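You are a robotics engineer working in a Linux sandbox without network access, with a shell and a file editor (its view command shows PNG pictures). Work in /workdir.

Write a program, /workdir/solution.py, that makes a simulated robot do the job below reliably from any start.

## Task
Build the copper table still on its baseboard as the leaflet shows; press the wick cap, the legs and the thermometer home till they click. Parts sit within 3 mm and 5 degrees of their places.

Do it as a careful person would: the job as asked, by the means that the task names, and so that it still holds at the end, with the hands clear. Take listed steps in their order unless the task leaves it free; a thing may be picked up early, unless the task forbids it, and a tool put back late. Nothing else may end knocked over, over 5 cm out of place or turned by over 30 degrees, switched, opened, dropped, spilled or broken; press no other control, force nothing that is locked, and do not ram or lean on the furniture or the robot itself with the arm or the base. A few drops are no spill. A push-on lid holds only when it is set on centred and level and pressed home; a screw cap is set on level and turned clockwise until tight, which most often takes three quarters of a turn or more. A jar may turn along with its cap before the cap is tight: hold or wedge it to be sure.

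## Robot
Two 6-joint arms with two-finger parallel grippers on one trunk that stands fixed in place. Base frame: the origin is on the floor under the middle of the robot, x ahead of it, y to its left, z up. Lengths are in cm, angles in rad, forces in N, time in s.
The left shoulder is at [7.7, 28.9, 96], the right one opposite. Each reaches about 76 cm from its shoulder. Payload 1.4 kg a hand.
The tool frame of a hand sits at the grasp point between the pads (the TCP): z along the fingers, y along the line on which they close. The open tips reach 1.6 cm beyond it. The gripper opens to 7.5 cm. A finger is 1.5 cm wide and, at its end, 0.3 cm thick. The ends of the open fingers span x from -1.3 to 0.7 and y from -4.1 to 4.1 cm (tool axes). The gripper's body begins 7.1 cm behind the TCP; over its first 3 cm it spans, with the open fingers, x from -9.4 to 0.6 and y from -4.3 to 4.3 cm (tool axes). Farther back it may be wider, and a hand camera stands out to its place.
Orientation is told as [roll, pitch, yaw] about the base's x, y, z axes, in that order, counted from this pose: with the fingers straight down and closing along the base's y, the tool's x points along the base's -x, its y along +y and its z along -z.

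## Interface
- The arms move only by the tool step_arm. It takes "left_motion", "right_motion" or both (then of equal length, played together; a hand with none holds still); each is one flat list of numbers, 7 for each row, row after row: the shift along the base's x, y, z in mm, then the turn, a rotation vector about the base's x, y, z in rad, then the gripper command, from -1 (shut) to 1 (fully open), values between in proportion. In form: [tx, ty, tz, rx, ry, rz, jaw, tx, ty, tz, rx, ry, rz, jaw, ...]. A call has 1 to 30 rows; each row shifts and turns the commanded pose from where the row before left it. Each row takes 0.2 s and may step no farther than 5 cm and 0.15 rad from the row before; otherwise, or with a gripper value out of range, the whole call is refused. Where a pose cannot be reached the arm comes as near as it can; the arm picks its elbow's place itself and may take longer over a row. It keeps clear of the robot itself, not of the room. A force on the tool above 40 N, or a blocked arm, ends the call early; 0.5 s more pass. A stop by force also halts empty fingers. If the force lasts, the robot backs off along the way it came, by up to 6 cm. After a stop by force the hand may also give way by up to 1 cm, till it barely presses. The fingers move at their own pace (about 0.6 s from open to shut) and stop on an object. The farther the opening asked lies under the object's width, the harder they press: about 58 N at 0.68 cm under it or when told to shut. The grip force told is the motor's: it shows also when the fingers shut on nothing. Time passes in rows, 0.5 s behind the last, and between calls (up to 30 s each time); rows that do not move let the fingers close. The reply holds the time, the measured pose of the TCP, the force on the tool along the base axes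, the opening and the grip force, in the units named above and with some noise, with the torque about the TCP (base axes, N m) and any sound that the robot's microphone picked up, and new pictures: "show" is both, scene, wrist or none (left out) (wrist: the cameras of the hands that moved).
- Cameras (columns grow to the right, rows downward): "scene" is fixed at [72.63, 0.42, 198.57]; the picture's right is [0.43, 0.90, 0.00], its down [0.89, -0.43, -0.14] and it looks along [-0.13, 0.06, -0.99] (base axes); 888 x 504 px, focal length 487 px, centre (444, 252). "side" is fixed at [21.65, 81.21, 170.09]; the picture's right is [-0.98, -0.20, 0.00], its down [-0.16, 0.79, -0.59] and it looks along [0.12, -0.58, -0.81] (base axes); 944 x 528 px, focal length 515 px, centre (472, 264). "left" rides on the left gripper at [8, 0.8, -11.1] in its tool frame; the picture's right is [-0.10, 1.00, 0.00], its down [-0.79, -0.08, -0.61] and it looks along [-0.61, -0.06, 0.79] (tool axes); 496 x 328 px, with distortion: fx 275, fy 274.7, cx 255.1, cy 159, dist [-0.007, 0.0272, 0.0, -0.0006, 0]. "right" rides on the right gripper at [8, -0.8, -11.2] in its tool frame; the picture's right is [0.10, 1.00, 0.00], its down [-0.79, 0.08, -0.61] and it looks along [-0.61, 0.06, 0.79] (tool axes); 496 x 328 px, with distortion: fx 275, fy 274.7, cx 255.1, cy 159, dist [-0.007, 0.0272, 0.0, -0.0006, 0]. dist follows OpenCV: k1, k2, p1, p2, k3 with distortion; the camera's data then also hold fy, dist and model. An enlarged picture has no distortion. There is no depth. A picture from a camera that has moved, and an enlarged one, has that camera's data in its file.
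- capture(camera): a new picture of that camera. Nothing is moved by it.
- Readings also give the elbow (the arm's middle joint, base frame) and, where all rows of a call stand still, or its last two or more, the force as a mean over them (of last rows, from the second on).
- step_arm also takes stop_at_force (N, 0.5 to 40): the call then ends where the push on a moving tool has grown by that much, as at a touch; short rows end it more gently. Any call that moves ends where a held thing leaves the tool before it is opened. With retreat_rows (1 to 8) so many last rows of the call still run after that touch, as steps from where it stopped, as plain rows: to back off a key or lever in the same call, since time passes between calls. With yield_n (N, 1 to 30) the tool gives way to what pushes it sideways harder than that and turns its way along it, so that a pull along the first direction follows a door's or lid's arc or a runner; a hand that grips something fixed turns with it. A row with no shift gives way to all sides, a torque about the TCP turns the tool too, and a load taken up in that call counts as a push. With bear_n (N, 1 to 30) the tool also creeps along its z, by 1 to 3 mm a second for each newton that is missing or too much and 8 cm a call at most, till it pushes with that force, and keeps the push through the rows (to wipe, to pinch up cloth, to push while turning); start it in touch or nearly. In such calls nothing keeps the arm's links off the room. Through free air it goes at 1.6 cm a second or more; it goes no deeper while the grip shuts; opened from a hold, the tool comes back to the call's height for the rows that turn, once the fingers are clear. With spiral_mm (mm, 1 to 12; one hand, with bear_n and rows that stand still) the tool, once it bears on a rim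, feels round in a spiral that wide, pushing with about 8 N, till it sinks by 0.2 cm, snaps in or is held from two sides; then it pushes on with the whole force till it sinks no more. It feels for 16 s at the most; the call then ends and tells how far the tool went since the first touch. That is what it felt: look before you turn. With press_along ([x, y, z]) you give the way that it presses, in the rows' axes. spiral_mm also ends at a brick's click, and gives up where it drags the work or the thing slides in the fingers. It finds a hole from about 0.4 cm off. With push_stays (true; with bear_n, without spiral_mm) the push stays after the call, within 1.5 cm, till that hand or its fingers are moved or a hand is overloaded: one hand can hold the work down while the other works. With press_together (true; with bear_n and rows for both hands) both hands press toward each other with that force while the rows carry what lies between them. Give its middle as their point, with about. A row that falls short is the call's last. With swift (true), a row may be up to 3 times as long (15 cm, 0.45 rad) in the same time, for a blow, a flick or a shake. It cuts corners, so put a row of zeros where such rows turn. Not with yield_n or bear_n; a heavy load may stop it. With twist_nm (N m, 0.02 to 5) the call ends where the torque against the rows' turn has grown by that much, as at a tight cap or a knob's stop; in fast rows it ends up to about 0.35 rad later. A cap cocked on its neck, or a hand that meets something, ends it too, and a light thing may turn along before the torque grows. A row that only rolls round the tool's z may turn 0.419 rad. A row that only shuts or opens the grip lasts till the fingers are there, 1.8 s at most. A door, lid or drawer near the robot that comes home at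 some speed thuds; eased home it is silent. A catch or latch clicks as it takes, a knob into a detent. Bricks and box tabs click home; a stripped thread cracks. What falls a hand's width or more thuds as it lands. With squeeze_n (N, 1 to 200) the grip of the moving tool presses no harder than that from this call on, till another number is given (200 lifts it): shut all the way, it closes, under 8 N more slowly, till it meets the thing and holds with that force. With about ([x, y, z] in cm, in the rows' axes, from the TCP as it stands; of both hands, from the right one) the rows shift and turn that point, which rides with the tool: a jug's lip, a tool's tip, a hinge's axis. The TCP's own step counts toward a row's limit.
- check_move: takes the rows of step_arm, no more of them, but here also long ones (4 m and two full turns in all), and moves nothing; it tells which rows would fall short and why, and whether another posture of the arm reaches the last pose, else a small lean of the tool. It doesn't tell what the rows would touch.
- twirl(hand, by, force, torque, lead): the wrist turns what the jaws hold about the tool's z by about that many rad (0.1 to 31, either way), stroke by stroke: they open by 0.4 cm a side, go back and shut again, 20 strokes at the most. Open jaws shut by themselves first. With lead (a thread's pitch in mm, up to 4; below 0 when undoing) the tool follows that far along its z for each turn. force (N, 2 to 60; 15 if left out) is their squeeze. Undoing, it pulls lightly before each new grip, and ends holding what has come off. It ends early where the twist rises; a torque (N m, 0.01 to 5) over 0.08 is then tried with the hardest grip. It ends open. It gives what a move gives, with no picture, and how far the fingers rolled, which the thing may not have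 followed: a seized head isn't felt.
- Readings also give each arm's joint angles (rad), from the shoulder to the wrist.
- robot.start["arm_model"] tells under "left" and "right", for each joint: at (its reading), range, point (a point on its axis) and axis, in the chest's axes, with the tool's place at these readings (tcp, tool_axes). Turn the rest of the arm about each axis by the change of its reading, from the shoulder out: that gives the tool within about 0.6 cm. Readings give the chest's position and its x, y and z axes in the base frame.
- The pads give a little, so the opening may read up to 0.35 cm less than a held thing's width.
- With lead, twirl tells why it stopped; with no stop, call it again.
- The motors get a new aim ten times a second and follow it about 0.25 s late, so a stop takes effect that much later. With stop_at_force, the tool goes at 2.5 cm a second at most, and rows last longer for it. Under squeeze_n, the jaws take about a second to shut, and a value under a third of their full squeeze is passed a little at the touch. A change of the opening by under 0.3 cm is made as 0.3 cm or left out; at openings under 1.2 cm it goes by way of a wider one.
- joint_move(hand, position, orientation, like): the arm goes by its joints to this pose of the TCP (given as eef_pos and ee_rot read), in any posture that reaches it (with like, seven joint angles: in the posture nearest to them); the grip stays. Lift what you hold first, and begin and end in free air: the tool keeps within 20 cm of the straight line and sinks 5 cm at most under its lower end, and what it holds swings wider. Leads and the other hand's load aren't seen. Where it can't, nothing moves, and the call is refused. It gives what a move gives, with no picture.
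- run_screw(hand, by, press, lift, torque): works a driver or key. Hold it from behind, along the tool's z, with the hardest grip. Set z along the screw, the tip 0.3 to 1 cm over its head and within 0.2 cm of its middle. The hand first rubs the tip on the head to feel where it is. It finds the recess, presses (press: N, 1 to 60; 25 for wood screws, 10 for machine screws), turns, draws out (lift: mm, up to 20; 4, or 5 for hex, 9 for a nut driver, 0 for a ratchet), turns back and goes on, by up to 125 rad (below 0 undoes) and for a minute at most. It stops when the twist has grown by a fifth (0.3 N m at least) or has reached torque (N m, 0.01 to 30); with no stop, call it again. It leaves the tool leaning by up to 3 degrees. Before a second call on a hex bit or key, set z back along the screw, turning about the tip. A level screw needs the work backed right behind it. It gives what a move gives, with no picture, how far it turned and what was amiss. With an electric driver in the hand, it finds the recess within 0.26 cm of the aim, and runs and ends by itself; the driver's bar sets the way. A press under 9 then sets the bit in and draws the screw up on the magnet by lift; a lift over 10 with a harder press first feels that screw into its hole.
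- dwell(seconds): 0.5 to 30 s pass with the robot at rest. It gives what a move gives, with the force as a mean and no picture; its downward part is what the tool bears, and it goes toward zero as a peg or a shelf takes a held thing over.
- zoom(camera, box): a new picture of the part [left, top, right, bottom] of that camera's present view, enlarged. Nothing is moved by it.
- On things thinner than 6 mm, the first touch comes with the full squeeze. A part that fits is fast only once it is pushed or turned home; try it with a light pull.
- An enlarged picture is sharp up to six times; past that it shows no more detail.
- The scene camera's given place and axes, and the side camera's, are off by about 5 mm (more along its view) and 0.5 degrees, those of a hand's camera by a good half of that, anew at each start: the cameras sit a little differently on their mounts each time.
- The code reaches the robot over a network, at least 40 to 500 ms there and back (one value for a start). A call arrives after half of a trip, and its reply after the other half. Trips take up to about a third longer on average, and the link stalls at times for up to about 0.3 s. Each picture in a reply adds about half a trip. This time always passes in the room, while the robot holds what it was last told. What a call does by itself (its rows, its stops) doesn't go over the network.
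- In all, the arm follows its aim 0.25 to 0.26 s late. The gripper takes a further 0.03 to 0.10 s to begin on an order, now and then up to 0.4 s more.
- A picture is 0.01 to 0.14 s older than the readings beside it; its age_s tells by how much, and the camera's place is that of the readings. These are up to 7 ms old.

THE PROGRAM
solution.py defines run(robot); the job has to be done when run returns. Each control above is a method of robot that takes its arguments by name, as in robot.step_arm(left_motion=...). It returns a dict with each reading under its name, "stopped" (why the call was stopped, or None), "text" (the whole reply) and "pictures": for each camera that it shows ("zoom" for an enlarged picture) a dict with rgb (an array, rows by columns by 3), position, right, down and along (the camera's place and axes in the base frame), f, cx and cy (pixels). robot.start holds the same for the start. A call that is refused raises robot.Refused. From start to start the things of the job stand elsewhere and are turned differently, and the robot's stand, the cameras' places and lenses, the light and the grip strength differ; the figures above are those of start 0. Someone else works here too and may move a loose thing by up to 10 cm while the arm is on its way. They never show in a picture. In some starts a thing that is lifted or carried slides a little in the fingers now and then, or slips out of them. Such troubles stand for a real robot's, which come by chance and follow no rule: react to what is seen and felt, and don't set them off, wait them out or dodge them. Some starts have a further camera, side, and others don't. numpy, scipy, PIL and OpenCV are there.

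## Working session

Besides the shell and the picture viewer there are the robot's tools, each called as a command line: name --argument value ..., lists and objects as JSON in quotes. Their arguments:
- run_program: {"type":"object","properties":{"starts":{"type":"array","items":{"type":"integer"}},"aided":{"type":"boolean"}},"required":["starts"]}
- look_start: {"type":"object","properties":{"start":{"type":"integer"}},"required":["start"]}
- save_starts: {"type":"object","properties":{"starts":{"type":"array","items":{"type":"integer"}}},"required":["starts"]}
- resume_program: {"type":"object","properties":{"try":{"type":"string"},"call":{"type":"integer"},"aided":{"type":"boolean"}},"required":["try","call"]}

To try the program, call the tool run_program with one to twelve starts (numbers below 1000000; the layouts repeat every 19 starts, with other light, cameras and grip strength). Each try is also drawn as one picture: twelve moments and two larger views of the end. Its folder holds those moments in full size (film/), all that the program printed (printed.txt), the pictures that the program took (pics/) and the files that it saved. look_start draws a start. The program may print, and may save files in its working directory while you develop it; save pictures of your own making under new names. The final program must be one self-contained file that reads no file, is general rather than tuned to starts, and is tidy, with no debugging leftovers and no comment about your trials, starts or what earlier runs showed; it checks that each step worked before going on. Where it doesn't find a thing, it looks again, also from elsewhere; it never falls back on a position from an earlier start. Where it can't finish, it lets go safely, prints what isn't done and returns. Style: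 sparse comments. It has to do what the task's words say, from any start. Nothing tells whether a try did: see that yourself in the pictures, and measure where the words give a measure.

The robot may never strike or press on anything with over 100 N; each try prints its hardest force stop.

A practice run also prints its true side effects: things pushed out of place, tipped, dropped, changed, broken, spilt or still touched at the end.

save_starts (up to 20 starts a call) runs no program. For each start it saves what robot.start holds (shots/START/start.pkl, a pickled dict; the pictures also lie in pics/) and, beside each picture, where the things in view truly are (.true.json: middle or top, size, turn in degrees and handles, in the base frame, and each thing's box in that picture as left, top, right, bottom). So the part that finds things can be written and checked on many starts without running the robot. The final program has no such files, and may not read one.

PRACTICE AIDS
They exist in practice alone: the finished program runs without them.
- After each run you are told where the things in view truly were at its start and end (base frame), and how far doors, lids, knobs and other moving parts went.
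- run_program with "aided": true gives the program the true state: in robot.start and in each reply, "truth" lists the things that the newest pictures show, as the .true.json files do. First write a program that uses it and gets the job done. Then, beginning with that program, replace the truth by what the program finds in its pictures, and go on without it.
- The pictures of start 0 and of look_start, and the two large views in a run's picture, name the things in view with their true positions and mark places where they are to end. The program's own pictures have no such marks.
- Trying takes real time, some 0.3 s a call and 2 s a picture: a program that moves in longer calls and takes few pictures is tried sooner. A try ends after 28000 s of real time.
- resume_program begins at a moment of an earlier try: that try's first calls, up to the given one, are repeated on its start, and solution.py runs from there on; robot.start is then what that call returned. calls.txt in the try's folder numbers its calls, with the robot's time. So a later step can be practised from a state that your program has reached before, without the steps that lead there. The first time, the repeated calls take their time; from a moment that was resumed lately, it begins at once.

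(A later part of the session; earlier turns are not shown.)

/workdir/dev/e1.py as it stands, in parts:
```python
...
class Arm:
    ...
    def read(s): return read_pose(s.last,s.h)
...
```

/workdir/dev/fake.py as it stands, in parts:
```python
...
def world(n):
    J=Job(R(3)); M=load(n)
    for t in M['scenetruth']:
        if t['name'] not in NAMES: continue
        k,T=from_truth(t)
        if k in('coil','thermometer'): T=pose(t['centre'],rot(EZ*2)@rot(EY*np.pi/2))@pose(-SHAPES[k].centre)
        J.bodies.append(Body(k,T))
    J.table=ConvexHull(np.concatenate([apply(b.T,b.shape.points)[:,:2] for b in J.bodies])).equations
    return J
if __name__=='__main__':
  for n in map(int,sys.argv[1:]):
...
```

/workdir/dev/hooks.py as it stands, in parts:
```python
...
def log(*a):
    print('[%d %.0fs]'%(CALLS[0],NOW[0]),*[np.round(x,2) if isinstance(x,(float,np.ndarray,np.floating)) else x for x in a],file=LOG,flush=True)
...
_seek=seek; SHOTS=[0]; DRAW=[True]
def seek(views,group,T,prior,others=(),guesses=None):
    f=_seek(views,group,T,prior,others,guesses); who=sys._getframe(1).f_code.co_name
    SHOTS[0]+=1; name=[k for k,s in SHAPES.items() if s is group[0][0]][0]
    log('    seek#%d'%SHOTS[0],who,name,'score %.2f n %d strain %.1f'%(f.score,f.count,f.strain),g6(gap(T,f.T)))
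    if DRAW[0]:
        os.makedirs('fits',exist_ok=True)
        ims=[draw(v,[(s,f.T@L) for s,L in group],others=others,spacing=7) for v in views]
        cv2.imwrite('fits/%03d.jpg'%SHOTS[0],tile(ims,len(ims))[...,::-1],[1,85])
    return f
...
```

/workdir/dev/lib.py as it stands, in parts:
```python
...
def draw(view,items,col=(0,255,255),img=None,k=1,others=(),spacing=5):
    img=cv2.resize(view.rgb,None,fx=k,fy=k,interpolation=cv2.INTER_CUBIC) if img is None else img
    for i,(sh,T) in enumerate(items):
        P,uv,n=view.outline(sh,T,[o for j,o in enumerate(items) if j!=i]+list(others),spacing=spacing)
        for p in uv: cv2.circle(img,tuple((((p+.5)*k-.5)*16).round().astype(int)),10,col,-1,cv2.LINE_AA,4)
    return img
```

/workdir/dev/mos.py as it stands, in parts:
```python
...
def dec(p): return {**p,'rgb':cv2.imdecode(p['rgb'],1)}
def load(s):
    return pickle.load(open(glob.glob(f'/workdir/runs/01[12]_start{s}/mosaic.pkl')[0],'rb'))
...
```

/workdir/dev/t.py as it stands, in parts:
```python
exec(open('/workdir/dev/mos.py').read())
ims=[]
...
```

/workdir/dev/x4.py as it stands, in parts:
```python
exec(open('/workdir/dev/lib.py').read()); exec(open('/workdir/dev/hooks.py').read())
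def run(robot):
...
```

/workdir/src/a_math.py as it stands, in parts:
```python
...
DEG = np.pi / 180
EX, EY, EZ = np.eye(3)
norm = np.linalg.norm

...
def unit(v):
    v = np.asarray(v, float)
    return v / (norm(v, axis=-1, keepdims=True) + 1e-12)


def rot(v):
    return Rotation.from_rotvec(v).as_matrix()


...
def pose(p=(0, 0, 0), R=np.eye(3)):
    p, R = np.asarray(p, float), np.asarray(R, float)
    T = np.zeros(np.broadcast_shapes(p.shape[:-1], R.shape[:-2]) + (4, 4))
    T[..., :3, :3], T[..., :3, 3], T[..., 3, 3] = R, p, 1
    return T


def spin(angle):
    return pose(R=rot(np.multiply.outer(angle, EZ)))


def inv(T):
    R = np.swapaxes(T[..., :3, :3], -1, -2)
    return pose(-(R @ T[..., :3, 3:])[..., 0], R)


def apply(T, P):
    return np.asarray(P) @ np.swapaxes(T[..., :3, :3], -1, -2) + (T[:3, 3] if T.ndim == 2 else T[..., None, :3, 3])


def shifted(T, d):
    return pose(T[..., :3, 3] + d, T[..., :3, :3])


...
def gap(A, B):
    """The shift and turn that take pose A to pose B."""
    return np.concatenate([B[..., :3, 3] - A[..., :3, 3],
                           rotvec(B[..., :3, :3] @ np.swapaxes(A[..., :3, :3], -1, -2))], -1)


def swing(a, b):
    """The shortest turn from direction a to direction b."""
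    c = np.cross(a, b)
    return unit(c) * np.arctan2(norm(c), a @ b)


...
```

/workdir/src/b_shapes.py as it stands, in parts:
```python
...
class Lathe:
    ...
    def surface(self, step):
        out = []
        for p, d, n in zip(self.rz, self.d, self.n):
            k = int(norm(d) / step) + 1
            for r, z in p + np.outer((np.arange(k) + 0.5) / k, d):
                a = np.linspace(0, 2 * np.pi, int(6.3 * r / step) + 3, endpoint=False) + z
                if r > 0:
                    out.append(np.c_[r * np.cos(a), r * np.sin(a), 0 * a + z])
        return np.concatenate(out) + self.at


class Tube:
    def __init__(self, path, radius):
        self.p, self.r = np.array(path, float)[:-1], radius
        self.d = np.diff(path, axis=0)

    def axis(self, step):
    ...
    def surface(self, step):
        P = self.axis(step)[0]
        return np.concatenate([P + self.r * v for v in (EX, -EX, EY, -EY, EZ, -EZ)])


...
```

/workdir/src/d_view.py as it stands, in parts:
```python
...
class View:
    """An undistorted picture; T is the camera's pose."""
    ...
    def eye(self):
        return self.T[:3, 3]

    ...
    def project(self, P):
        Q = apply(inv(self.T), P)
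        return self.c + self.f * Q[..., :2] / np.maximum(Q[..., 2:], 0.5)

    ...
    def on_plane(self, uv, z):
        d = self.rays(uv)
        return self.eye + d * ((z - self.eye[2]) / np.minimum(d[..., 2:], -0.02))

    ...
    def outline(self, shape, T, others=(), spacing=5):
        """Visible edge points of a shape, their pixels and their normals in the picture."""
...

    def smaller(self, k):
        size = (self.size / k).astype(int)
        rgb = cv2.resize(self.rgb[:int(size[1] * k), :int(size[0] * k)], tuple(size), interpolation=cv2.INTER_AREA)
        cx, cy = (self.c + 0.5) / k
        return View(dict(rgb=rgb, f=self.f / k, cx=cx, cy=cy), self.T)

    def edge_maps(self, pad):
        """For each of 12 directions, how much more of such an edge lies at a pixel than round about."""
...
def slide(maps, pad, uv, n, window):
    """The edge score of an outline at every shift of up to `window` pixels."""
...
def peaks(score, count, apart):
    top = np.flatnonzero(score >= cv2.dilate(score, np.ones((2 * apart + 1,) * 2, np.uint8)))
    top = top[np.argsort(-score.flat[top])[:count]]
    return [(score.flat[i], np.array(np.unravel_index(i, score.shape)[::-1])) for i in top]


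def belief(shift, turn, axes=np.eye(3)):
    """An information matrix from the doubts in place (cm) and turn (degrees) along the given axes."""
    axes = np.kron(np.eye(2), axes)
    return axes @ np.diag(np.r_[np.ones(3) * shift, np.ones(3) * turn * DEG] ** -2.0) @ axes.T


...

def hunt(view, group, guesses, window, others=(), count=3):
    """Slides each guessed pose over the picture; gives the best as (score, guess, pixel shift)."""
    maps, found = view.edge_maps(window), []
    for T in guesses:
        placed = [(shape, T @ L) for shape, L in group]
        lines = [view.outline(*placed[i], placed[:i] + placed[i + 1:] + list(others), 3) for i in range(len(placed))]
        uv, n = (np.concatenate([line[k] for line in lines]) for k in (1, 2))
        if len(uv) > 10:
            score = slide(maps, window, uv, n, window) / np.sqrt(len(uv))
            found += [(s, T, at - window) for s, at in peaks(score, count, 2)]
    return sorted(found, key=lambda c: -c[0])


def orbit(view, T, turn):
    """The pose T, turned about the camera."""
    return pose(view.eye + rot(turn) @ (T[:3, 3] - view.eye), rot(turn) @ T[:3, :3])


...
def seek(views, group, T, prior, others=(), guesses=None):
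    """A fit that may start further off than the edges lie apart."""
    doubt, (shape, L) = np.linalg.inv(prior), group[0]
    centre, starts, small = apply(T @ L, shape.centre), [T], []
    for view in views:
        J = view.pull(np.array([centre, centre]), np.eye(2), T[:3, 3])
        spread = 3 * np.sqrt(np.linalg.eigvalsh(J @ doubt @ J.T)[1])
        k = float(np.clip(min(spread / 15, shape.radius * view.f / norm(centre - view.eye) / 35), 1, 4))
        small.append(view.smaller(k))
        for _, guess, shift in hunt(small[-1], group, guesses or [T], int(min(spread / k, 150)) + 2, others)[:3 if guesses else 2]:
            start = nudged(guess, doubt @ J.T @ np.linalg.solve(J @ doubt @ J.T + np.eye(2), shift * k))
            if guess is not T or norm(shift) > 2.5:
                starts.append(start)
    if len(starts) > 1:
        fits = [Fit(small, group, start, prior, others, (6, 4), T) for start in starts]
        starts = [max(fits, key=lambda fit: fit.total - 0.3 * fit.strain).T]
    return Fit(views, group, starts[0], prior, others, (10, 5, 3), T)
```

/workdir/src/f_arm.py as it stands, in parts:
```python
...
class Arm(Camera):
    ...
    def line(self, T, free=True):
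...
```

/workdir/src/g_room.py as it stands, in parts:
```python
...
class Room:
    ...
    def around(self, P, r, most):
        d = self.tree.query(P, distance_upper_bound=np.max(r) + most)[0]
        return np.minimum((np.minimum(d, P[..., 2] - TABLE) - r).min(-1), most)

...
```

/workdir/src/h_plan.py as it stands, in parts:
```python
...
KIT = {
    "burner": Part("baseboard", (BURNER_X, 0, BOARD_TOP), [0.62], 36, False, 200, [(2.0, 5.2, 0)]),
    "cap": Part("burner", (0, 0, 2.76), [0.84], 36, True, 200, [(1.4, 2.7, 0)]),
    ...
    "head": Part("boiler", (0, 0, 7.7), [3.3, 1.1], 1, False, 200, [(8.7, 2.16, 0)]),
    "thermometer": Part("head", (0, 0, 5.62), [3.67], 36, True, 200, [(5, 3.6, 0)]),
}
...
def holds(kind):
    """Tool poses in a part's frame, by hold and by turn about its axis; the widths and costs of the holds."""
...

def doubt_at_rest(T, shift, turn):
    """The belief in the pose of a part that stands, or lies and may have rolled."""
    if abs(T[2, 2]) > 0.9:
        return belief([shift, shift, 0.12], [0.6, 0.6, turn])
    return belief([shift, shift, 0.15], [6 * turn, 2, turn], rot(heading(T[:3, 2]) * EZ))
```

View /workdir/pics/m.png

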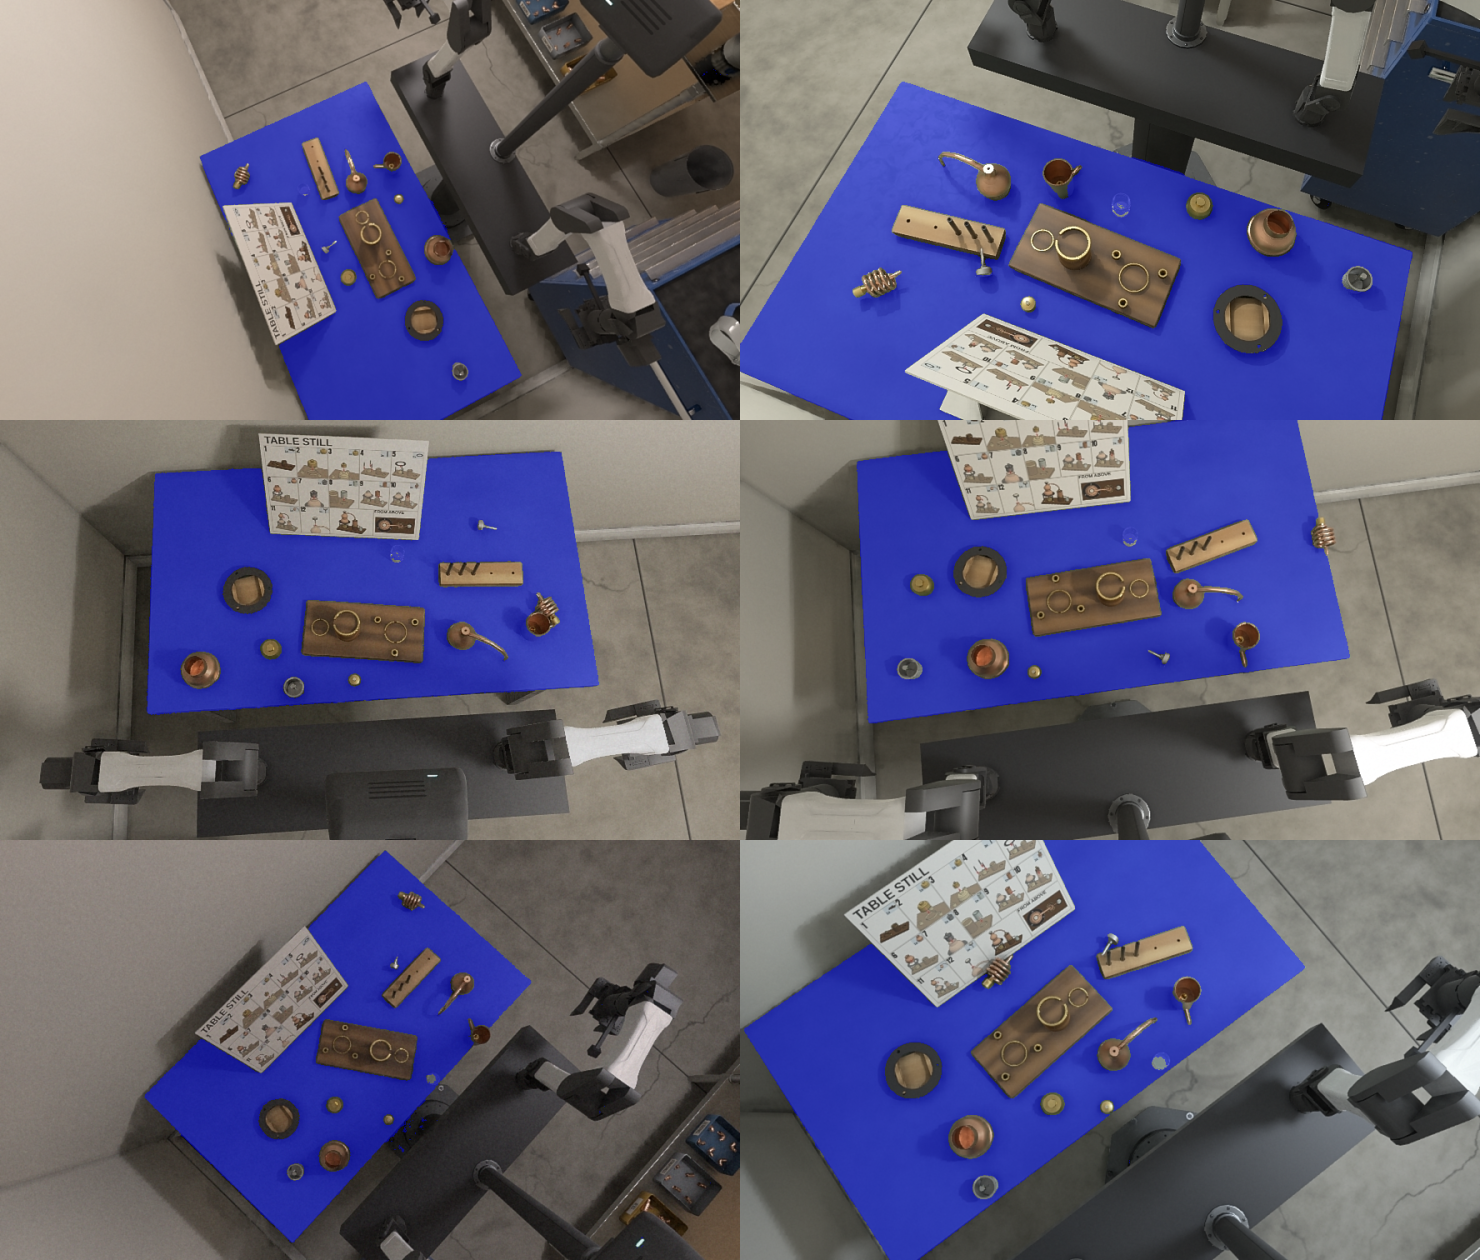

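```bash
cd /workdir && python3 - <<'E'
s=open('src/d_view.py').read()
old=s[s.index('def hunt('):s.index('def orbit(')]
new='''def hunt(view, maps, group, guesses, window, others=()):
    """Slides each guessed pose over the picture; gives the best as (score, guess, pixel shift)."""
    pad, found = (len(maps[0]) - view.size[1]) // 2, []
    for T in guesses:
        placed = [(shape, T @ L) for shape, L in group]
        lines = [view.outline(*placed[i], placed[:i] + placed[i + 1:] + list(others), 3) for i in range(len(placed))]
        uv, n = (np.concatenate([line[k] for line in lines]) for k in (1, 2))
        if len(uv) > 10:
            score = slide(maps, pad, uv, n, window) / np.sqrt(len(uv))
            found += [(s, T, at - window) for s, at in peaks(score, 3, 2)]
    return sorted(found, key=lambda c: -c[0])


'''
s=s.replace(old,new)
s=s[:s.index('def orbit(')]+s[s.index('def seek('):]
s=s.replace('''        for _, guess, shift in hunt(small[-1], group, guesses or [T], int(min(spread / k, 150)) + 2, others)[:3 if guesses else 2]:''','''        window = int(min(spread / k, 150)) + 2
        for _, guess, shift in hunt(small[-1], small[-1].edge_maps(window), group, guesses or [T], window, others)[:3 if guesses else 2]:''')
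s=s.replace('''    def smaller(self, k):''','''    def around(self, point, radius):
        """The part of the picture that shows the room round a point."""
        uv, half = self.project(point), 1.3 * radius * self.f / norm(point - self.eye) + 10
        lo = np.clip(uv - half, 0, self.size - 24).astype(int)
        hi = np.clip(uv + half, lo + 24, self.size).astype(int)
        cx, cy = self.c + 0.5 - lo
        return View(dict(rgb=self.rgb[lo[1]:hi[1], lo[0]:hi[0]], f=self.f, cx=cx, cy=cy), self.T)

    def smaller(self, k):''')
open('src/d_view.py','w').write(s)
s=open('src/h_plan.py').read()
s=s[:s.index('def doubt_at_rest')].rstrip()+'\n'
open('src/h_plan.py','w').write(s)
E
cat > src/h_survey.py <<'E'

# ---------------------------------------------------------------- finding things on the table

# For each thing, from large to small: a point in its thickest part, and a radius that it covers there from any side.
CORES = {"leaflet": ((0, 3, 5), 3.5), "baseboard": ((0, 0, 1.8), 5), "block": ((0, 0, 2), 2), "ring": ((0, 0, 0), 3),
         "boiler": ((0, 0, 4), 3), "head": ((0, 0, 3.3), 2.3), "cooler": ((0, 0, 4), 2), "coil": ((0, 0, 4.8), 1.3),
         "sieve": ((0, 0, 1.8), 1.4), "burner": ((0, 0, 1.5), 1.4), "thermometer": ((0, 0, 5), 0.3), "cap": ((0, 0, 1), 0.7),
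         "leg": ((0, 0, 5), 0.25), "glass": ((0, 0, 2.3), 0), "rest": ((0, 0, 1), 3)}
ROUND = ("burner", "cap", "leg", "boiler", "sieve", "glass", "thermometer")
ON_SIDE = rot(90 * DEG * EY)


def resting(kind, R):
    """The pose on the table with this turn, with the thing's core over the origin."""
    core = R @ CORES[kind][0]
    return pose([-core[0], -core[1], TABLE - (0 if R[2, 2] == 1 else (SHAPES[kind].cloud @ R[2]).min())], R)


def as_laid_out(kind):
    if kind in ("coil", "thermometer"):
        return [resting(kind, ON_SIDE @ rot(roll * EZ)) for roll in ((0, np.pi) if kind == "coil" else (0,))]
    return [shifted(resting(kind, np.eye(3)), EZ * (1.8 if kind == "ring" else 0))]


@functools.lru_cache
def as_fallen(kind):
    """All the poses in which a part can come to rest."""
    cloud, i = SHAPES[kind].cloud, np.arange(3000)
    z = 1 - (2 * i + 1) / len(i)
    ups = np.r_[[EZ, -EZ], np.c_[np.sqrt(1 - z * z) * np.cos(2.4 * i), np.sqrt(1 - z * z) * np.sin(2.4 * i), z]]
    height = -((cloud[ConvexHull(cloud).vertices] - cloud.mean(0)) @ ups.T).min(0)
    stable, kept = height <= height[cKDTree(ups).query(ups, 25)[1]].min(1), []
    for up in ups[stable][np.argsort(height[stable])]:
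        alike = [abs(np.arccos(u[2]) - np.arccos(up[2])) < 0.25 if kind in ROUND + ("ring", "coil") else u @ up > 0.9 for u in kept]
        if not any(alike):
            kept.append(up)
    return [resting(kind, rot(np.pi * EX) if up[2] == -1 else rot(swing(up, EZ))) for up in kept[:5]]


def doubt_at_rest(T, shift, turn):
    """The belief in the pose of a thing that stands, or lies and may have rolled."""
    if abs(T[2, 2]) > 0.97:
        return belief([shift, shift, 0.12], [0.6, 0.6, turn])
    side = unit(np.cross(EZ, T[:3, 2]))
    doubt = belief([shift, shift, 0.15], [0.6, 3, turn], np.c_[np.cross(side, EZ), side, EZ])
    roll = np.r_[0, 0, 0, T[:3, 2]] * 6 * turn * DEG
    return np.linalg.inv(np.linalg.inv(doubt) + np.outer(roll, roll))


def refine(view, group, T, shift, turn, others, spread=False):
    """The fit of a thing at rest near the pose T. With `spread`, turns about its own axis are tried too."""
    shape = group[0][0]
    F = pose(apply(T, shape.centre))
    L = inv(F) @ T
    guesses = [T @ spin(a) @ inv(L) for a in np.arange(8) * np.pi / 4] if spread else None
    fit = seek([view.around(F[:3, 3], shape.radius + 2 + 3 * shift)], [(s, L @ M) for s, M in group], F,
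               doubt_at_rest(T, shift, turn), others, guesses)
    fit.T = fit.T @ L
    return fit


class Survey:
    """Searches a picture for things that stand out from the table's own colour."""

    def __init__(self, view):
        self.view, self.levels = view, {}
        self.pixel = norm(view.on_plane(view.c, TABLE) - view.eye) / view.f
        self.flat = view.smaller(max(1, 0.15 / self.pixel))
        tint = np.diff(np.log(cv2.GaussianBlur(self.flat.rgb, (0, 0), 1) + 8.0), axis=2)
        uv = self.flat.project(np.reshape(np.mgrid[28:66, -50:51, TABLE:TABLE + 1], (3, -1)).T)
        samples = tint[tuple(uv[self.flat.holds(uv)].astype(int).T[::-1])]
        for _ in range(3):
            colour = np.median(samples, 0)
            samples = samples[norm(samples - colour, axis=1) <= np.percentile(norm(samples - colour, axis=1), 75)]
        bare = cv2.morphologyEx(np.uint8(norm(tint - colour, axis=2) < 0.11), cv2.MORPH_OPEN, np.ones((5, 5)))
        _, labels, stats, _ = cv2.connectedComponentsWithStats(bare)
        self.bare = labels == 1 + np.argmax(stats[1:, cv2.CC_STAT_AREA])
        corners = cv2.convexHull(np.argwhere(self.bare)[:, ::-1].astype(np.int32))
        self.inside = cv2.fillConvexPoly(np.zeros_like(bare), corners, 1) > 0
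        self.table = ConvexHull(self.flat.on_plane(corners[:, 0], TABLE)[:, :2]).equations

    def covered(self, things):
        mask = np.zeros(self.bare.shape, np.uint8)
        for shape, T in things:
            for solid in shape.solids:
                for piece in solid.pieces():
                    cv2.fillConvexPoly(mask, cv2.convexHull(self.flat.project(apply(T, piece)).astype(np.int32)), 1)
        return cv2.dilate(mask, np.ones((5, 5))) > 0

    def spots(self, kind, known, height, apart):
        """Places where a thing's core may be."""
        radius = CORES[kind][1]
        depth = cv2.distanceTransform(np.uint8(~known & ~(self.bare & (radius > 0))), cv2.DIST_L2, 5)
        near = cv2.dilate(np.uint8(self.inside), np.ones((21, 21))) > 0
        uv = np.argwhere(near & (depth > 0))[::3, ::-1]
        P = self.flat.on_plane(uv, height)
        ok = depth[uv[:, 1], uv[:, 0]] * norm(P - self.flat.eye, axis=1) / self.flat.f >= radius
        P = P[ok & self.on_table(P) & (norm(P[:, :2] - [6, 0], axis=1) < 105)] * [1, 1, 0]
        spots = []
        while len(P):
            close = np.abs(P - P[0]).max(1) <= 2 * apart
            close &= np.abs(P - P[close].min(0)).max(1) <= 2 * apart
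            spots.append((P[close].min(0) + P[close].max(0)) / 2)
            P = P[~close] if close.any() else P[1:]
        return spots

    def on_table(self, P, margin=0.5):
        return (P[..., :2] @ self.table[:, :2].T + self.table[:, 2]).max(-1) < margin

    def find(self, kind, rests, others, extras=(), near=None):
        """The best fit of a thing anywhere on the table, or within 14 cm of a point."""
        shape, known, found = SHAPES[kind], self.covered(others), []
        group, pixel = [(shape, np.eye(4)), *extras], np.clip(shape.radius / 30, 0.15, 0.7)
        view, reach = self.view.smaller(max(1, pixel / self.pixel)), max(4, shape.radius / 2)
        window = int(reach / pixel) + 4
        free = np.pad(cv2.resize(np.float32(~known), tuple(view.size), interpolation=cv2.INTER_AREA), window)
        maps = [m * free for m in view.edge_maps(window)]
        for rest in rests:
            core, count = apply(rest, CORES[kind][0]), int(np.clip(2 * shape.radius / pixel, 24, 60))
            if abs(rest[2, 2]) > 0.99 and kind in ROUND + ("ring",):
                count = 1
            for spot in self.spots(kind, known, core[2], reach):
                if near is None or norm((spot - near)[:2]) < 14 + reach:
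                    guesses = pose(spot) @ spin(np.arange(count) * 2 * np.pi / count) @ rest
                    for score, T, shift in hunt(view, maps, group, guesses, window)[:12]:
                        at = view.on_plane(view.project(spot + core) + shift, core[2])
                        found.append((score, shifted(T, at - spot - core)))
        fits, tried = [], []
        for _, T in sorted(found, key=lambda c: -c[0]):
            if len(fits) < 6 and all(norm(gap(T, U) * [1, 1, 1, 3, 3, 3]) > 1.2 for U in tried) and self.stands_out(kind, T, known):
                tried.append(T)
                fits.append(refine(self.view, group, T, 2.5 * pixel, 5, others, kind == "coil"))
        return max(fits, key=lambda fit: fit.total - 0.25 * fit.count, default=None)

    def stands_out(self, kind, T, known):
        uv = self.flat.project(apply(T, SHAPES[kind].points))
        u, v = uv[self.flat.holds(uv)].astype(int).T
        bare = np.mean(self.bare[v, u]) if len(u) and kind != "glass" else 0
        return len(u) > 0 and bare < 0.35 and np.mean(known[v, u]) < 0.6 and self.on_table(apply(T, CORES[kind][0]))
E
python3 - <<'E'
s=open('/workdir/src/b_shapes.py').read()
s=s.replace('''        return np.concatenate(out) + self.at

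''','''        return np.concatenate(out) + self.at

    def pieces(self):
        a = np.arange(16) * np.pi / 8
        rings = [np.c_[r * np.cos(a), r * np.sin(a), 0 * a + z] + self.at for r, z in self.rz]
        return [np.r_[p, q] for p, q in zip(rings, rings[1:])]

''')
s=s.replace('''for v in (EX, -EX, EY, -EY, EZ, -EZ)])
''','''for v in AXES])

    def pieces(self):
        return [np.r_[p + self.r * AXES, p + d + self.r * AXES] for p, d in zip(self.p, self.d)]
''')
s=s.replace('''        return np.concatenate(out)


def box''','''        return np.concatenate(out)

    def pieces(self):
        return [self.v]


def box''')
open('/workdir/src/b_shapes.py','w').write(s)
s=open('/workdir/src/a_math.py').read()
s=s.replace("norm = np.linalg.norm","AXES = np.r_[np.eye(3), -np.eye(3)]\nnorm = np.linalg.norm")
open('/workdir/src/a_math.py','w').write(s)
E
cat > dev/sv.py <<'E'
exec(open('/workdir/dev/mos.py').read())
NAMES=eval([l for l in open('/workdir/dev/hooks.py') if l.startswith('NAMES=')][0][6:])
def stitched(pics):
    full=dec(pics[0]); k=3
    rgb=cv2.resize(full['rgb'],None,fx=k,fy=k,interpolation=cv2.INTER_CUBIC)
    for p in pics[1:]:
        p=dec(p); x,y=round(full['cx']*k-p['cx']),round(full['cy']*k-p['cy']); h,w=p['rgb'].shape[:2]
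        rgb[y:y+h,x:x+w]=np.clip(p['rgb']*(rgb[y:y+h,x:x+w].mean((0,1))/p['rgb'].mean((0,1))),0,255)
    return View({**full,'rgb':rgb,'f':full['f']*k,'cx':full['cx']*k,'cy':full['cy']*k})
if __name__=='__main__':
  cam=sys.argv[1]; out={}
  for n in map(int,sys.argv[2:]):
    M=load(n); t0=time.time(); v=stitched(M[cam]); S=Survey(v); found=[]; line=[]; truth={}
    for t in M['scenetruth']+M['sidetruth']:
        if t['name'] in NAMES: truth[NAMES[t['name']]]=t
    for k in CORES:
        if k in('leg','rest'): continue
        t=time.time(); extras=[(SHAPES['leg'],pose([x,0,.6])) for x in PEGS] if k=='block' else []
        f=S.find(k,as_laid_out(k),[(s,T) for _,s,T in found],extras)
        if f is None: line.append('%s:NONE'%k); continue
        found+=[(k,SHAPES[k],f.T)]+[('leg',s,f.T@L) for s,L in extras]
        e=norm((apply(f.T,SHAPES[k].centre)-truth[k]['centre'])[:2]) if k in truth else -1
        line.append('%s%s %.2f%s'%('**' if e>2.2 else '',k[:4],f.score,' (%.0fs)'%(time.time()-t) if time.time()-t>4 else ''))
    print(n,'%.0fs'%(time.time()-t0),*line,flush=True)
    im=draw(v,[(s,T) for _,s,T in found],spacing=6); uv=v.project(np.array([T[:3,3] for _,_,T in found])); lo=np.maximum(uv.min(0)-120,0).astype(int); hi=(uv.max(0)+120).astype(int)
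    cv2.imwrite('/workdir/pics/sv_%s%d.jpg'%(cam,n),im[lo[1]:hi[1],lo[0]:hi[0],::-1]); pickle.dump([(k,T) for k,_,T in found],open('/workdir/dev/sv_%s%d.pkl'%(cam,n),'wb'))
E
export OMP_NUM_THREADS=1 OPENBLAS_NUM_THREADS=1; python3 dev/sv.py scene 19 23 & python3 dev/sv.py scene 26 36; wait
```

```text
26 56s leaf 0.59 base 0.63 (5s) bloc 0.55 (11s) ring 0.49 boil 0.61 head 0.58 **cool 0.09 coil 0.48 (19s) siev 0.67 burn 0.56 ther 0.41 (5s) cap 0.73 glas 0.38
19 72s leaf 0.87 base 0.77 (4s) bloc 0.65 (12s) ring 0.66 boil 0.60 head 0.74 cool 0.71 (7s) coil 0.68 (21s) siev 0.67 burn 0.74 ther 0.44 (8s) cap 0.63 glas 0.36 (6s)
36 60s leaf 0.89 base 0.69 (6s) bloc 0.62 (13s) ring 0.59 boil 0.61 head 0.69 (5s) cool 0.67 (5s) coil 0.72 (15s) siev 0.64 burn 0.76 ther 0.49 (5s) cap 0.88 glas 0.47
23 57s leaf 0.84 base 0.78 bloc 0.70 (12s) ring 0.68 boil 0.54 head 0.65 **cool 0.64 coil 0.55 (20s) siev 0.65 burn 0.67 **ther 0.44 (4s) cap 0.74 glas 0.51
```

```bash
cd /workdir; ls -la src dev; wc -l src/*.py; cat src/a_math.py src/b_shapes.py
```

```text
dev:
total 400
drwxr-xr-x 3 agent agent   4096 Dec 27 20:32 .
drwxr-xr-x 8 agent agent   4096 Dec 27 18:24 ..
drwxr-xr-x 2 agent agent   4096 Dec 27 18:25 __pycache__
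-rw-r--r-- 1 agent agent 125308 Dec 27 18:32 cal_obs.pkl
-rw-r--r-- 1 agent agent 138571 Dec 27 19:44 cal_sets.pkl
-rw-r--r-- 1 agent agent    670 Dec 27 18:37 calib16.py
-rw-r--r-- 1 agent agent   1242 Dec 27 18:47 coil-1.pkl
-rw-r--r-- 1 agent agent   1242 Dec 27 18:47 coil1.pkl
-rw-r--r-- 1 agent agent   1458 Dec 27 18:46 coil_fit.py
-rw-r--r-- 1 agent agent   1689 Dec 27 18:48 coilp.pkl
-rw-r--r-- 1 agent agent   1294 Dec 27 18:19 e0.py
-rw-r--r-- 1 agent agent   1628 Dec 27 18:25 e1.py
-rw-r--r-- 1 agent agent   1341 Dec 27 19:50 fake.py
-rw-r--r-- 1 agent agent   2169 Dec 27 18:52 finger_fit.py
-rw-r--r-- 1 agent agent   3995 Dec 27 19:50 hooks.py
-rw-r--r-- 1 agent agent  10149 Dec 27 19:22 j_job_old.py
-rw-r--r-- 1 agent agent    678 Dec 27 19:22 lib.py
-rw-r--r-- 1 agent agent    791 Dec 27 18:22 mont.py
-rw-r--r-- 1 agent agent   1333 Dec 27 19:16 mos.py
-rw-r--r-- 1 agent agent   4614 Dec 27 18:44 parts_fit.py
-rw-r--r-- 1 agent agent   1149 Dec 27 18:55 plot.py
-rw-r--r-- 1 agent agent   3532 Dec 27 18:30 shapefit.py
-rw-r--r-- 1 agent agent    859 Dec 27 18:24 side.py
-rw-r--r-- 1 agent agent   1830 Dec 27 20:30 sv.py
-rw-r--r-- 1 agent agent   2838 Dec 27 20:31 sv_scene19.pkl
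-rw-r--r-- 1 agent agent   2838 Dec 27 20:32 sv_scene23.pkl
-rw-r--r-- 1 agent agent   2838 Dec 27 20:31 sv_scene26.pkl
-rw-r--r-- 1 agent agent   2838 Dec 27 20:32 sv_scene36.pkl
-rw-r--r-- 1 agent agent    600 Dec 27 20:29 t.py
-rw-r--r-- 1 agent agent    514 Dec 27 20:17 t2.py
-rw-r--r-- 1 agent agent   3484 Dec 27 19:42 x1.py
-rw-r--r-- 1 agent agent   2909 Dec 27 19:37 x2.py
-rw-r--r-- 1 agent agent   1917 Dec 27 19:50 x3.py
-rw-r--r-- 1 agent agent   1330 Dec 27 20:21 x4.py

src:
total 104
drwxr-xr-x 2 agent agent  4096 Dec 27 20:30 .
drwxr-xr-x 8 agent agent  4096 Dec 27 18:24 ..
-rw-r--r-- 1 agent agent  1882 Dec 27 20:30 a_math.py
-rw-r--r-- 1 agent agent  7736 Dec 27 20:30 b_shapes.py
-rw-r--r-- 1 agent agent  4410 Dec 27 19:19 c_parts.py
-rw-r--r-- 1 agent agent 10158 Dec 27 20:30 d_view.py
-rw-r--r-- 1 agent agent  2998 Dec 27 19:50 e_kin.py
-rw-r--r-- 1 agent agent  8331 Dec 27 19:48 f_arm.py
-rw-r--r-- 1 agent agent  6902 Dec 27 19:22 g_room.py
-rw-r--r-- 1 agent agent  4593 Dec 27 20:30 h_plan.py
-rw-r--r-- 1 agent agent  7863 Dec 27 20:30 h_survey.py
-rw-r--r-- 1 agent agent  4419 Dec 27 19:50 i_cell.py
-rw-r--r-- 1 agent agent 13288 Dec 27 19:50 k_job.py
   79 src/a_math.py
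  181 src/b_shapes.py
   66 src/c_parts.py
  194 src/d_view.py
   62 src/e_kin.py
  187 src/f_arm.py
  139 src/g_room.py
   85 src/h_plan.py
  139 src/h_survey.py
   86 src/i_cell.py
  249 src/k_job.py
 1467 total
import collections
import functools
import itertools

import cv2
import numpy as np
from scipy.sparse.csgraph import dijkstra
from scipy.spatial import ConvexHull, cKDTree
from scipy.spatial.transform import Rotation

cv2.setNumThreads(1)
DEG = np.pi / 180
EX, EY, EZ = np.eye(3)
AXES = np.r_[np.eye(3), -np.eye(3)]
norm = np.linalg.norm


# ---------------------------------------------------------------- rigid motions (cm, rad)

def unit(v):
    v = np.asarray(v, float)
    return v / (norm(v, axis=-1, keepdims=True) + 1e-12)


def rot(v):
    return Rotation.from_rotvec(v).as_matrix()


def rotvec(R):
    return Rotation.from_matrix(R).as_rotvec()


def pose(p=(0, 0, 0), R=np.eye(3)):
    p, R = np.asarray(p, float), np.asarray(R, float)
    T = np.zeros(np.broadcast_shapes(p.shape[:-1], R.shape[:-2]) + (4, 4))
    T[..., :3, :3], T[..., :3, 3], T[..., 3, 3] = R, p, 1
    return T


def spin(angle):
    return pose(R=rot(np.multiply.outer(angle, EZ)))


def inv(T):
    R = np.swapaxes(T[..., :3, :3], -1, -2)
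    return pose(-(R @ T[..., :3, 3:])[..., 0], R)


def apply(T, P):
    return np.asarray(P) @ np.swapaxes(T[..., :3, :3], -1, -2) + (T[:3, 3] if T.ndim == 2 else T[..., None, :3, 3])


def shifted(T, d):
    return pose(T[..., :3, 3] + d, T[..., :3, :3])


def nudged(T, d):
    return pose(T[:3, 3] + d[:3], rot(d[3:]) @ T[:3, :3])


def gap(A, B):
    """The shift and turn that take pose A to pose B."""
    return np.concatenate([B[..., :3, 3] - A[..., :3, 3],
                           rotvec(B[..., :3, :3] @ np.swapaxes(A[..., :3, :3], -1, -2))], -1)


def swing(a, b):
    """The shortest turn from direction a to direction b."""
    c = np.cross(a, b)
    return unit(c) * np.arctan2(norm(c), a @ b)


def wrap(a, period=2 * np.pi):
    return (a + period / 2) % period - period / 2


def heading(v):
    return np.arctan2(v[..., 1], v[..., 0])


# ---------------------------------------------------------------- solids: their outlines and what they hide

class Lathe:
    """A turned solid. Its (r, z) profile runs anticlockwise; `skip` lists corners that show no edge."""

    def __init__(self, profile, at=(0, 0), skip=(), lines=(), clear=False, notch=0.0):
        self.rz, self.at = np.array(profile, float), np.array([*at, 0.0])
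        self.skip, self.lines, self.clear, self.notch = skip, lines, clear, notch
        self.d = np.roll(self.rz, -1, 0) - self.rz
        self.n = unit(self.d[:, ::-1] * [1, -1])

    def edges(self, eye, step):
        eye = eye - self.at
        rho, side = np.hypot(*eye[:2]), heading(eye)
        P, D = [], []

        def circle(r, z, keep):
            k = max(10, int(6.3 * r / step))
            a = (np.arange(k) + 0.5) * 2 * np.pi / k
            a = a[keep(rho * np.cos(a - side) - r, eye[2] - z) & (np.abs(wrap(a)) >= self.notch)]
            P.append(np.c_[r * np.cos(a), r * np.sin(a), np.full(len(a), z)])
            D.append(np.c_[-np.sin(a), np.cos(a), 0 * a])

        for i, ((r, z), d, n) in enumerate(zip(self.rz, self.d, self.n)):
            m = self.n[i - 1]
            if r > 0 and i not in self.skip:
                join = np.logical_or if n @ m < 0.75 else np.logical_xor
                circle(r, z, lambda u, w: join(n[0] * u + n[1] * w > 0, m[0] * u + m[1] * w > 0) | self.clear)
            if n[0] > 1e-3 and r + d[0] / 2 > 0:
                c = (r - n[1] * (eye[2] - z) / n[0]) / (rho + 1e-9)
                k = int(norm(d) / step + 0.6)
                if abs(c) < 1 and k:
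                    s = self.rz[i] + np.outer((np.arange(k) + 0.5) / k, d)
                    for a in (side + np.arccos(c), side - np.arccos(c)):
                        frame = np.array([[np.cos(a), np.sin(a), 0], EZ])
                        P.append(s @ frame)
                        D.append(np.tile(unit(d) @ frame, (k, 1)))
        for r, z in self.lines:
            circle(r, z, lambda u, w: (u > 0) | self.clear)
        return np.concatenate(P) + self.at, np.concatenate(D)

    def hides(self, P, eye):
        if self.clear:
            return np.zeros(len(P), bool)
        V, far, P = unit(eye - P), norm(eye - P, axis=1)[:, None], P - self.at
        (r, z), (dr, dz) = self.rz.T, self.d.T
        dz = np.where(np.abs(dz) < 1e-3, 1e-3, dz)
        u, w = r + (P[:, 2:] - z) * dr / dz, V[:, 2:] * dr / dz
        a = (V[:, :2] ** 2).sum(1)[:, None] - w * w
        b = (V[:, :2] * P[:, :2]).sum(1)[:, None] - u * w
        disc = b * b - a * ((P[:, :2] ** 2).sum(1)[:, None] - u * u)
        hit = False
        for sign in (-1, 1):
            t = (sign * np.sqrt(np.abs(disc)) - b) / (a + 1e-12)
            s = (P[:, 2:] + t * V[:, 2:] - z) / dz
            hit = hit | (disc > 1e-9) & (t > 0.04) & (t < far) & (s >= 0) & (s <= 1) & (r + dr / 2 > 0)
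        return hit.any(1)

    def surface(self, step):
        out = []
        for p, d, n in zip(self.rz, self.d, self.n):
            k = int(norm(d) / step) + 1
            for r, z in p + np.outer((np.arange(k) + 0.5) / k, d):
                a = np.linspace(0, 2 * np.pi, int(6.3 * r / step) + 3, endpoint=False) + z
                if r > 0:
                    out.append(np.c_[r * np.cos(a), r * np.sin(a), 0 * a + z])
        return np.concatenate(out) + self.at

    def pieces(self):
        a = np.arange(16) * np.pi / 8
        rings = [np.c_[r * np.cos(a), r * np.sin(a), 0 * a + z] + self.at for r, z in self.rz]
        return [np.r_[p, q] for p, q in zip(rings, rings[1:])]


class Tube:
    def __init__(self, path, radius):
        self.p, self.r = np.array(path, float)[:-1], radius
        self.d = np.diff(path, axis=0)

    def axis(self, step):
        run = np.r_[0, np.cumsum(norm(self.d, axis=1))]
        s = np.arange(step / 2, run[-1], step)
        i = np.searchsorted(run, s) - 1
        D = unit(self.d[i])
        return self.p[i] + D * (s - run[i])[:, None], D

    def edges(self, eye, step):
        P, D = self.axis(step)
        side = np.cross(D, unit(eye - P))
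        ok = norm(side, axis=1) > 0.45
        P, D, side = P[ok], D[ok], unit(side[ok]) * self.r
        return np.r_[P + side, P - side], np.r_[D, D]

    def hides(self, P, eye):
        V = unit(eye - P)
        vd, dd = V @ self.d.T, (self.d ** 2).sum(1)
        vw = V @ self.p.T - (V * P).sum(1)[:, None]
        dw = (self.p * self.d).sum(1) - P @ self.d.T
        s = np.clip((vd * vw - dw) / (dd - vd * vd + 1e-9), 0, 1)
        t = vw + s * vd
        ww = (self.p ** 2).sum(1) - 2 * P @ self.p.T + (P ** 2).sum(1)[:, None]
        between = (t > 0) & (t < norm(eye - P, axis=1)[:, None])
        return ((ww + 2 * s * dw + s * s * dd - t * t < (0.93 * self.r) ** 2) & between).any(1)

    def surface(self, step):
        P = self.axis(step)[0]
        return np.concatenate([P + self.r * v for v in AXES])

    def pieces(self):
        return [np.r_[p + self.r * AXES, p + d + self.r * AXES] for p, d in zip(self.p, self.d)]


class Hull:
    """A convex solid; only the listed pairs of corners count as edges."""

    def __init__(self, corners, pairs=()):
        self.v, self.pairs = np.array(corners, float), pairs
        self.planes = np.unique(ConvexHull(self.v).equations.round(5), axis=0)

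    def edges(self, eye, step):
        P, D = [np.zeros((0, 3))], [np.zeros((0, 3))]
        for i, j in self.pairs:
            d = self.v[j] - self.v[i]
            k = int(norm(d) / step) + 1
            P.append(self.v[i] + np.outer((np.arange(k) + 0.5) / k, d))
            D.append(np.tile(unit(d), (k, 1)))
        return np.concatenate(P), np.concatenate(D)

    def hides(self, P, eye):
        rate = (eye - P) @ self.planes[:, :3].T
        t = -(P @ self.planes[:, :3].T + self.planes[:, 3] + 0.01) / np.where(np.abs(rate) < 1e-9, 1e-9, rate)
        return np.where(rate < 0, t, 0).max(1) < np.where(rate >= 0, t, 1).min(1)

    def surface(self, step):
        out = []
        for a, b, c in self.v[ConvexHull(self.v).simplices]:
            u, w = (np.linspace(0, 1, int(max(norm(p - a), norm(b - c)) / step) + 2) for p in (b, c))
            uw = np.array(list(itertools.product(u, w)))
            out.append(a + uw[uw.sum(1) < 1.001] @ [b - a, c - a])
        return np.concatenate(out)

    def pieces(self):
        return [self.v]


def box(lo, hi, edged=True):
    pairs = [(i, i + b) for i in range(8) for b in (1, 2, 4) if not i & b]
    return Hull(list(itertools.product(*zip(lo, hi))), pairs if edged else ())


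def hoop(inner, outer, low, high, at=(0, 0), **more):
    return Lathe([(inner, low), (outer, low), (outer, high), (inner, high)], at, **more)


def thinned(P, step):
    return P[np.unique((P / step).round() @ [1e8, 1e4, 1], return_index=True)[1]]


class Shape:
    def __init__(self, *solids, grain=0.3):
        self.solids = solids
        self.cloud = thinned(np.concatenate([s.surface(grain) for s in solids]), grain)
        self.points = thinned(self.cloud, 2.5 * grain)
        self.centre = (self.cloud.min(0) + self.cloud.max(0)) / 2
        self.radius = norm(self.cloud - self.centre, axis=1).max() + 0.3

    def hides(self, T, P, eye):
        P, eye = apply(inv(T), P), apply(inv(T), eye)
        near = norm(np.cross(self.centre - P, unit(eye - P)), axis=1) < self.radius
        out = np.zeros(len(P), bool)
        if near.any():
            out[near] = np.any([s.hides(P[near], eye) for s in self.solids], 0)
        return out

    def edges(self, T, eye, step):
        P, D = map(np.concatenate, zip(*(s.edges(apply(inv(T), eye), step) for s in self.solids)))
        P, D = apply(T, P), D @ T[:3, :3].T
        seen = ~self.hides(T, P, eye)
        return P[seen], D[seen]
```

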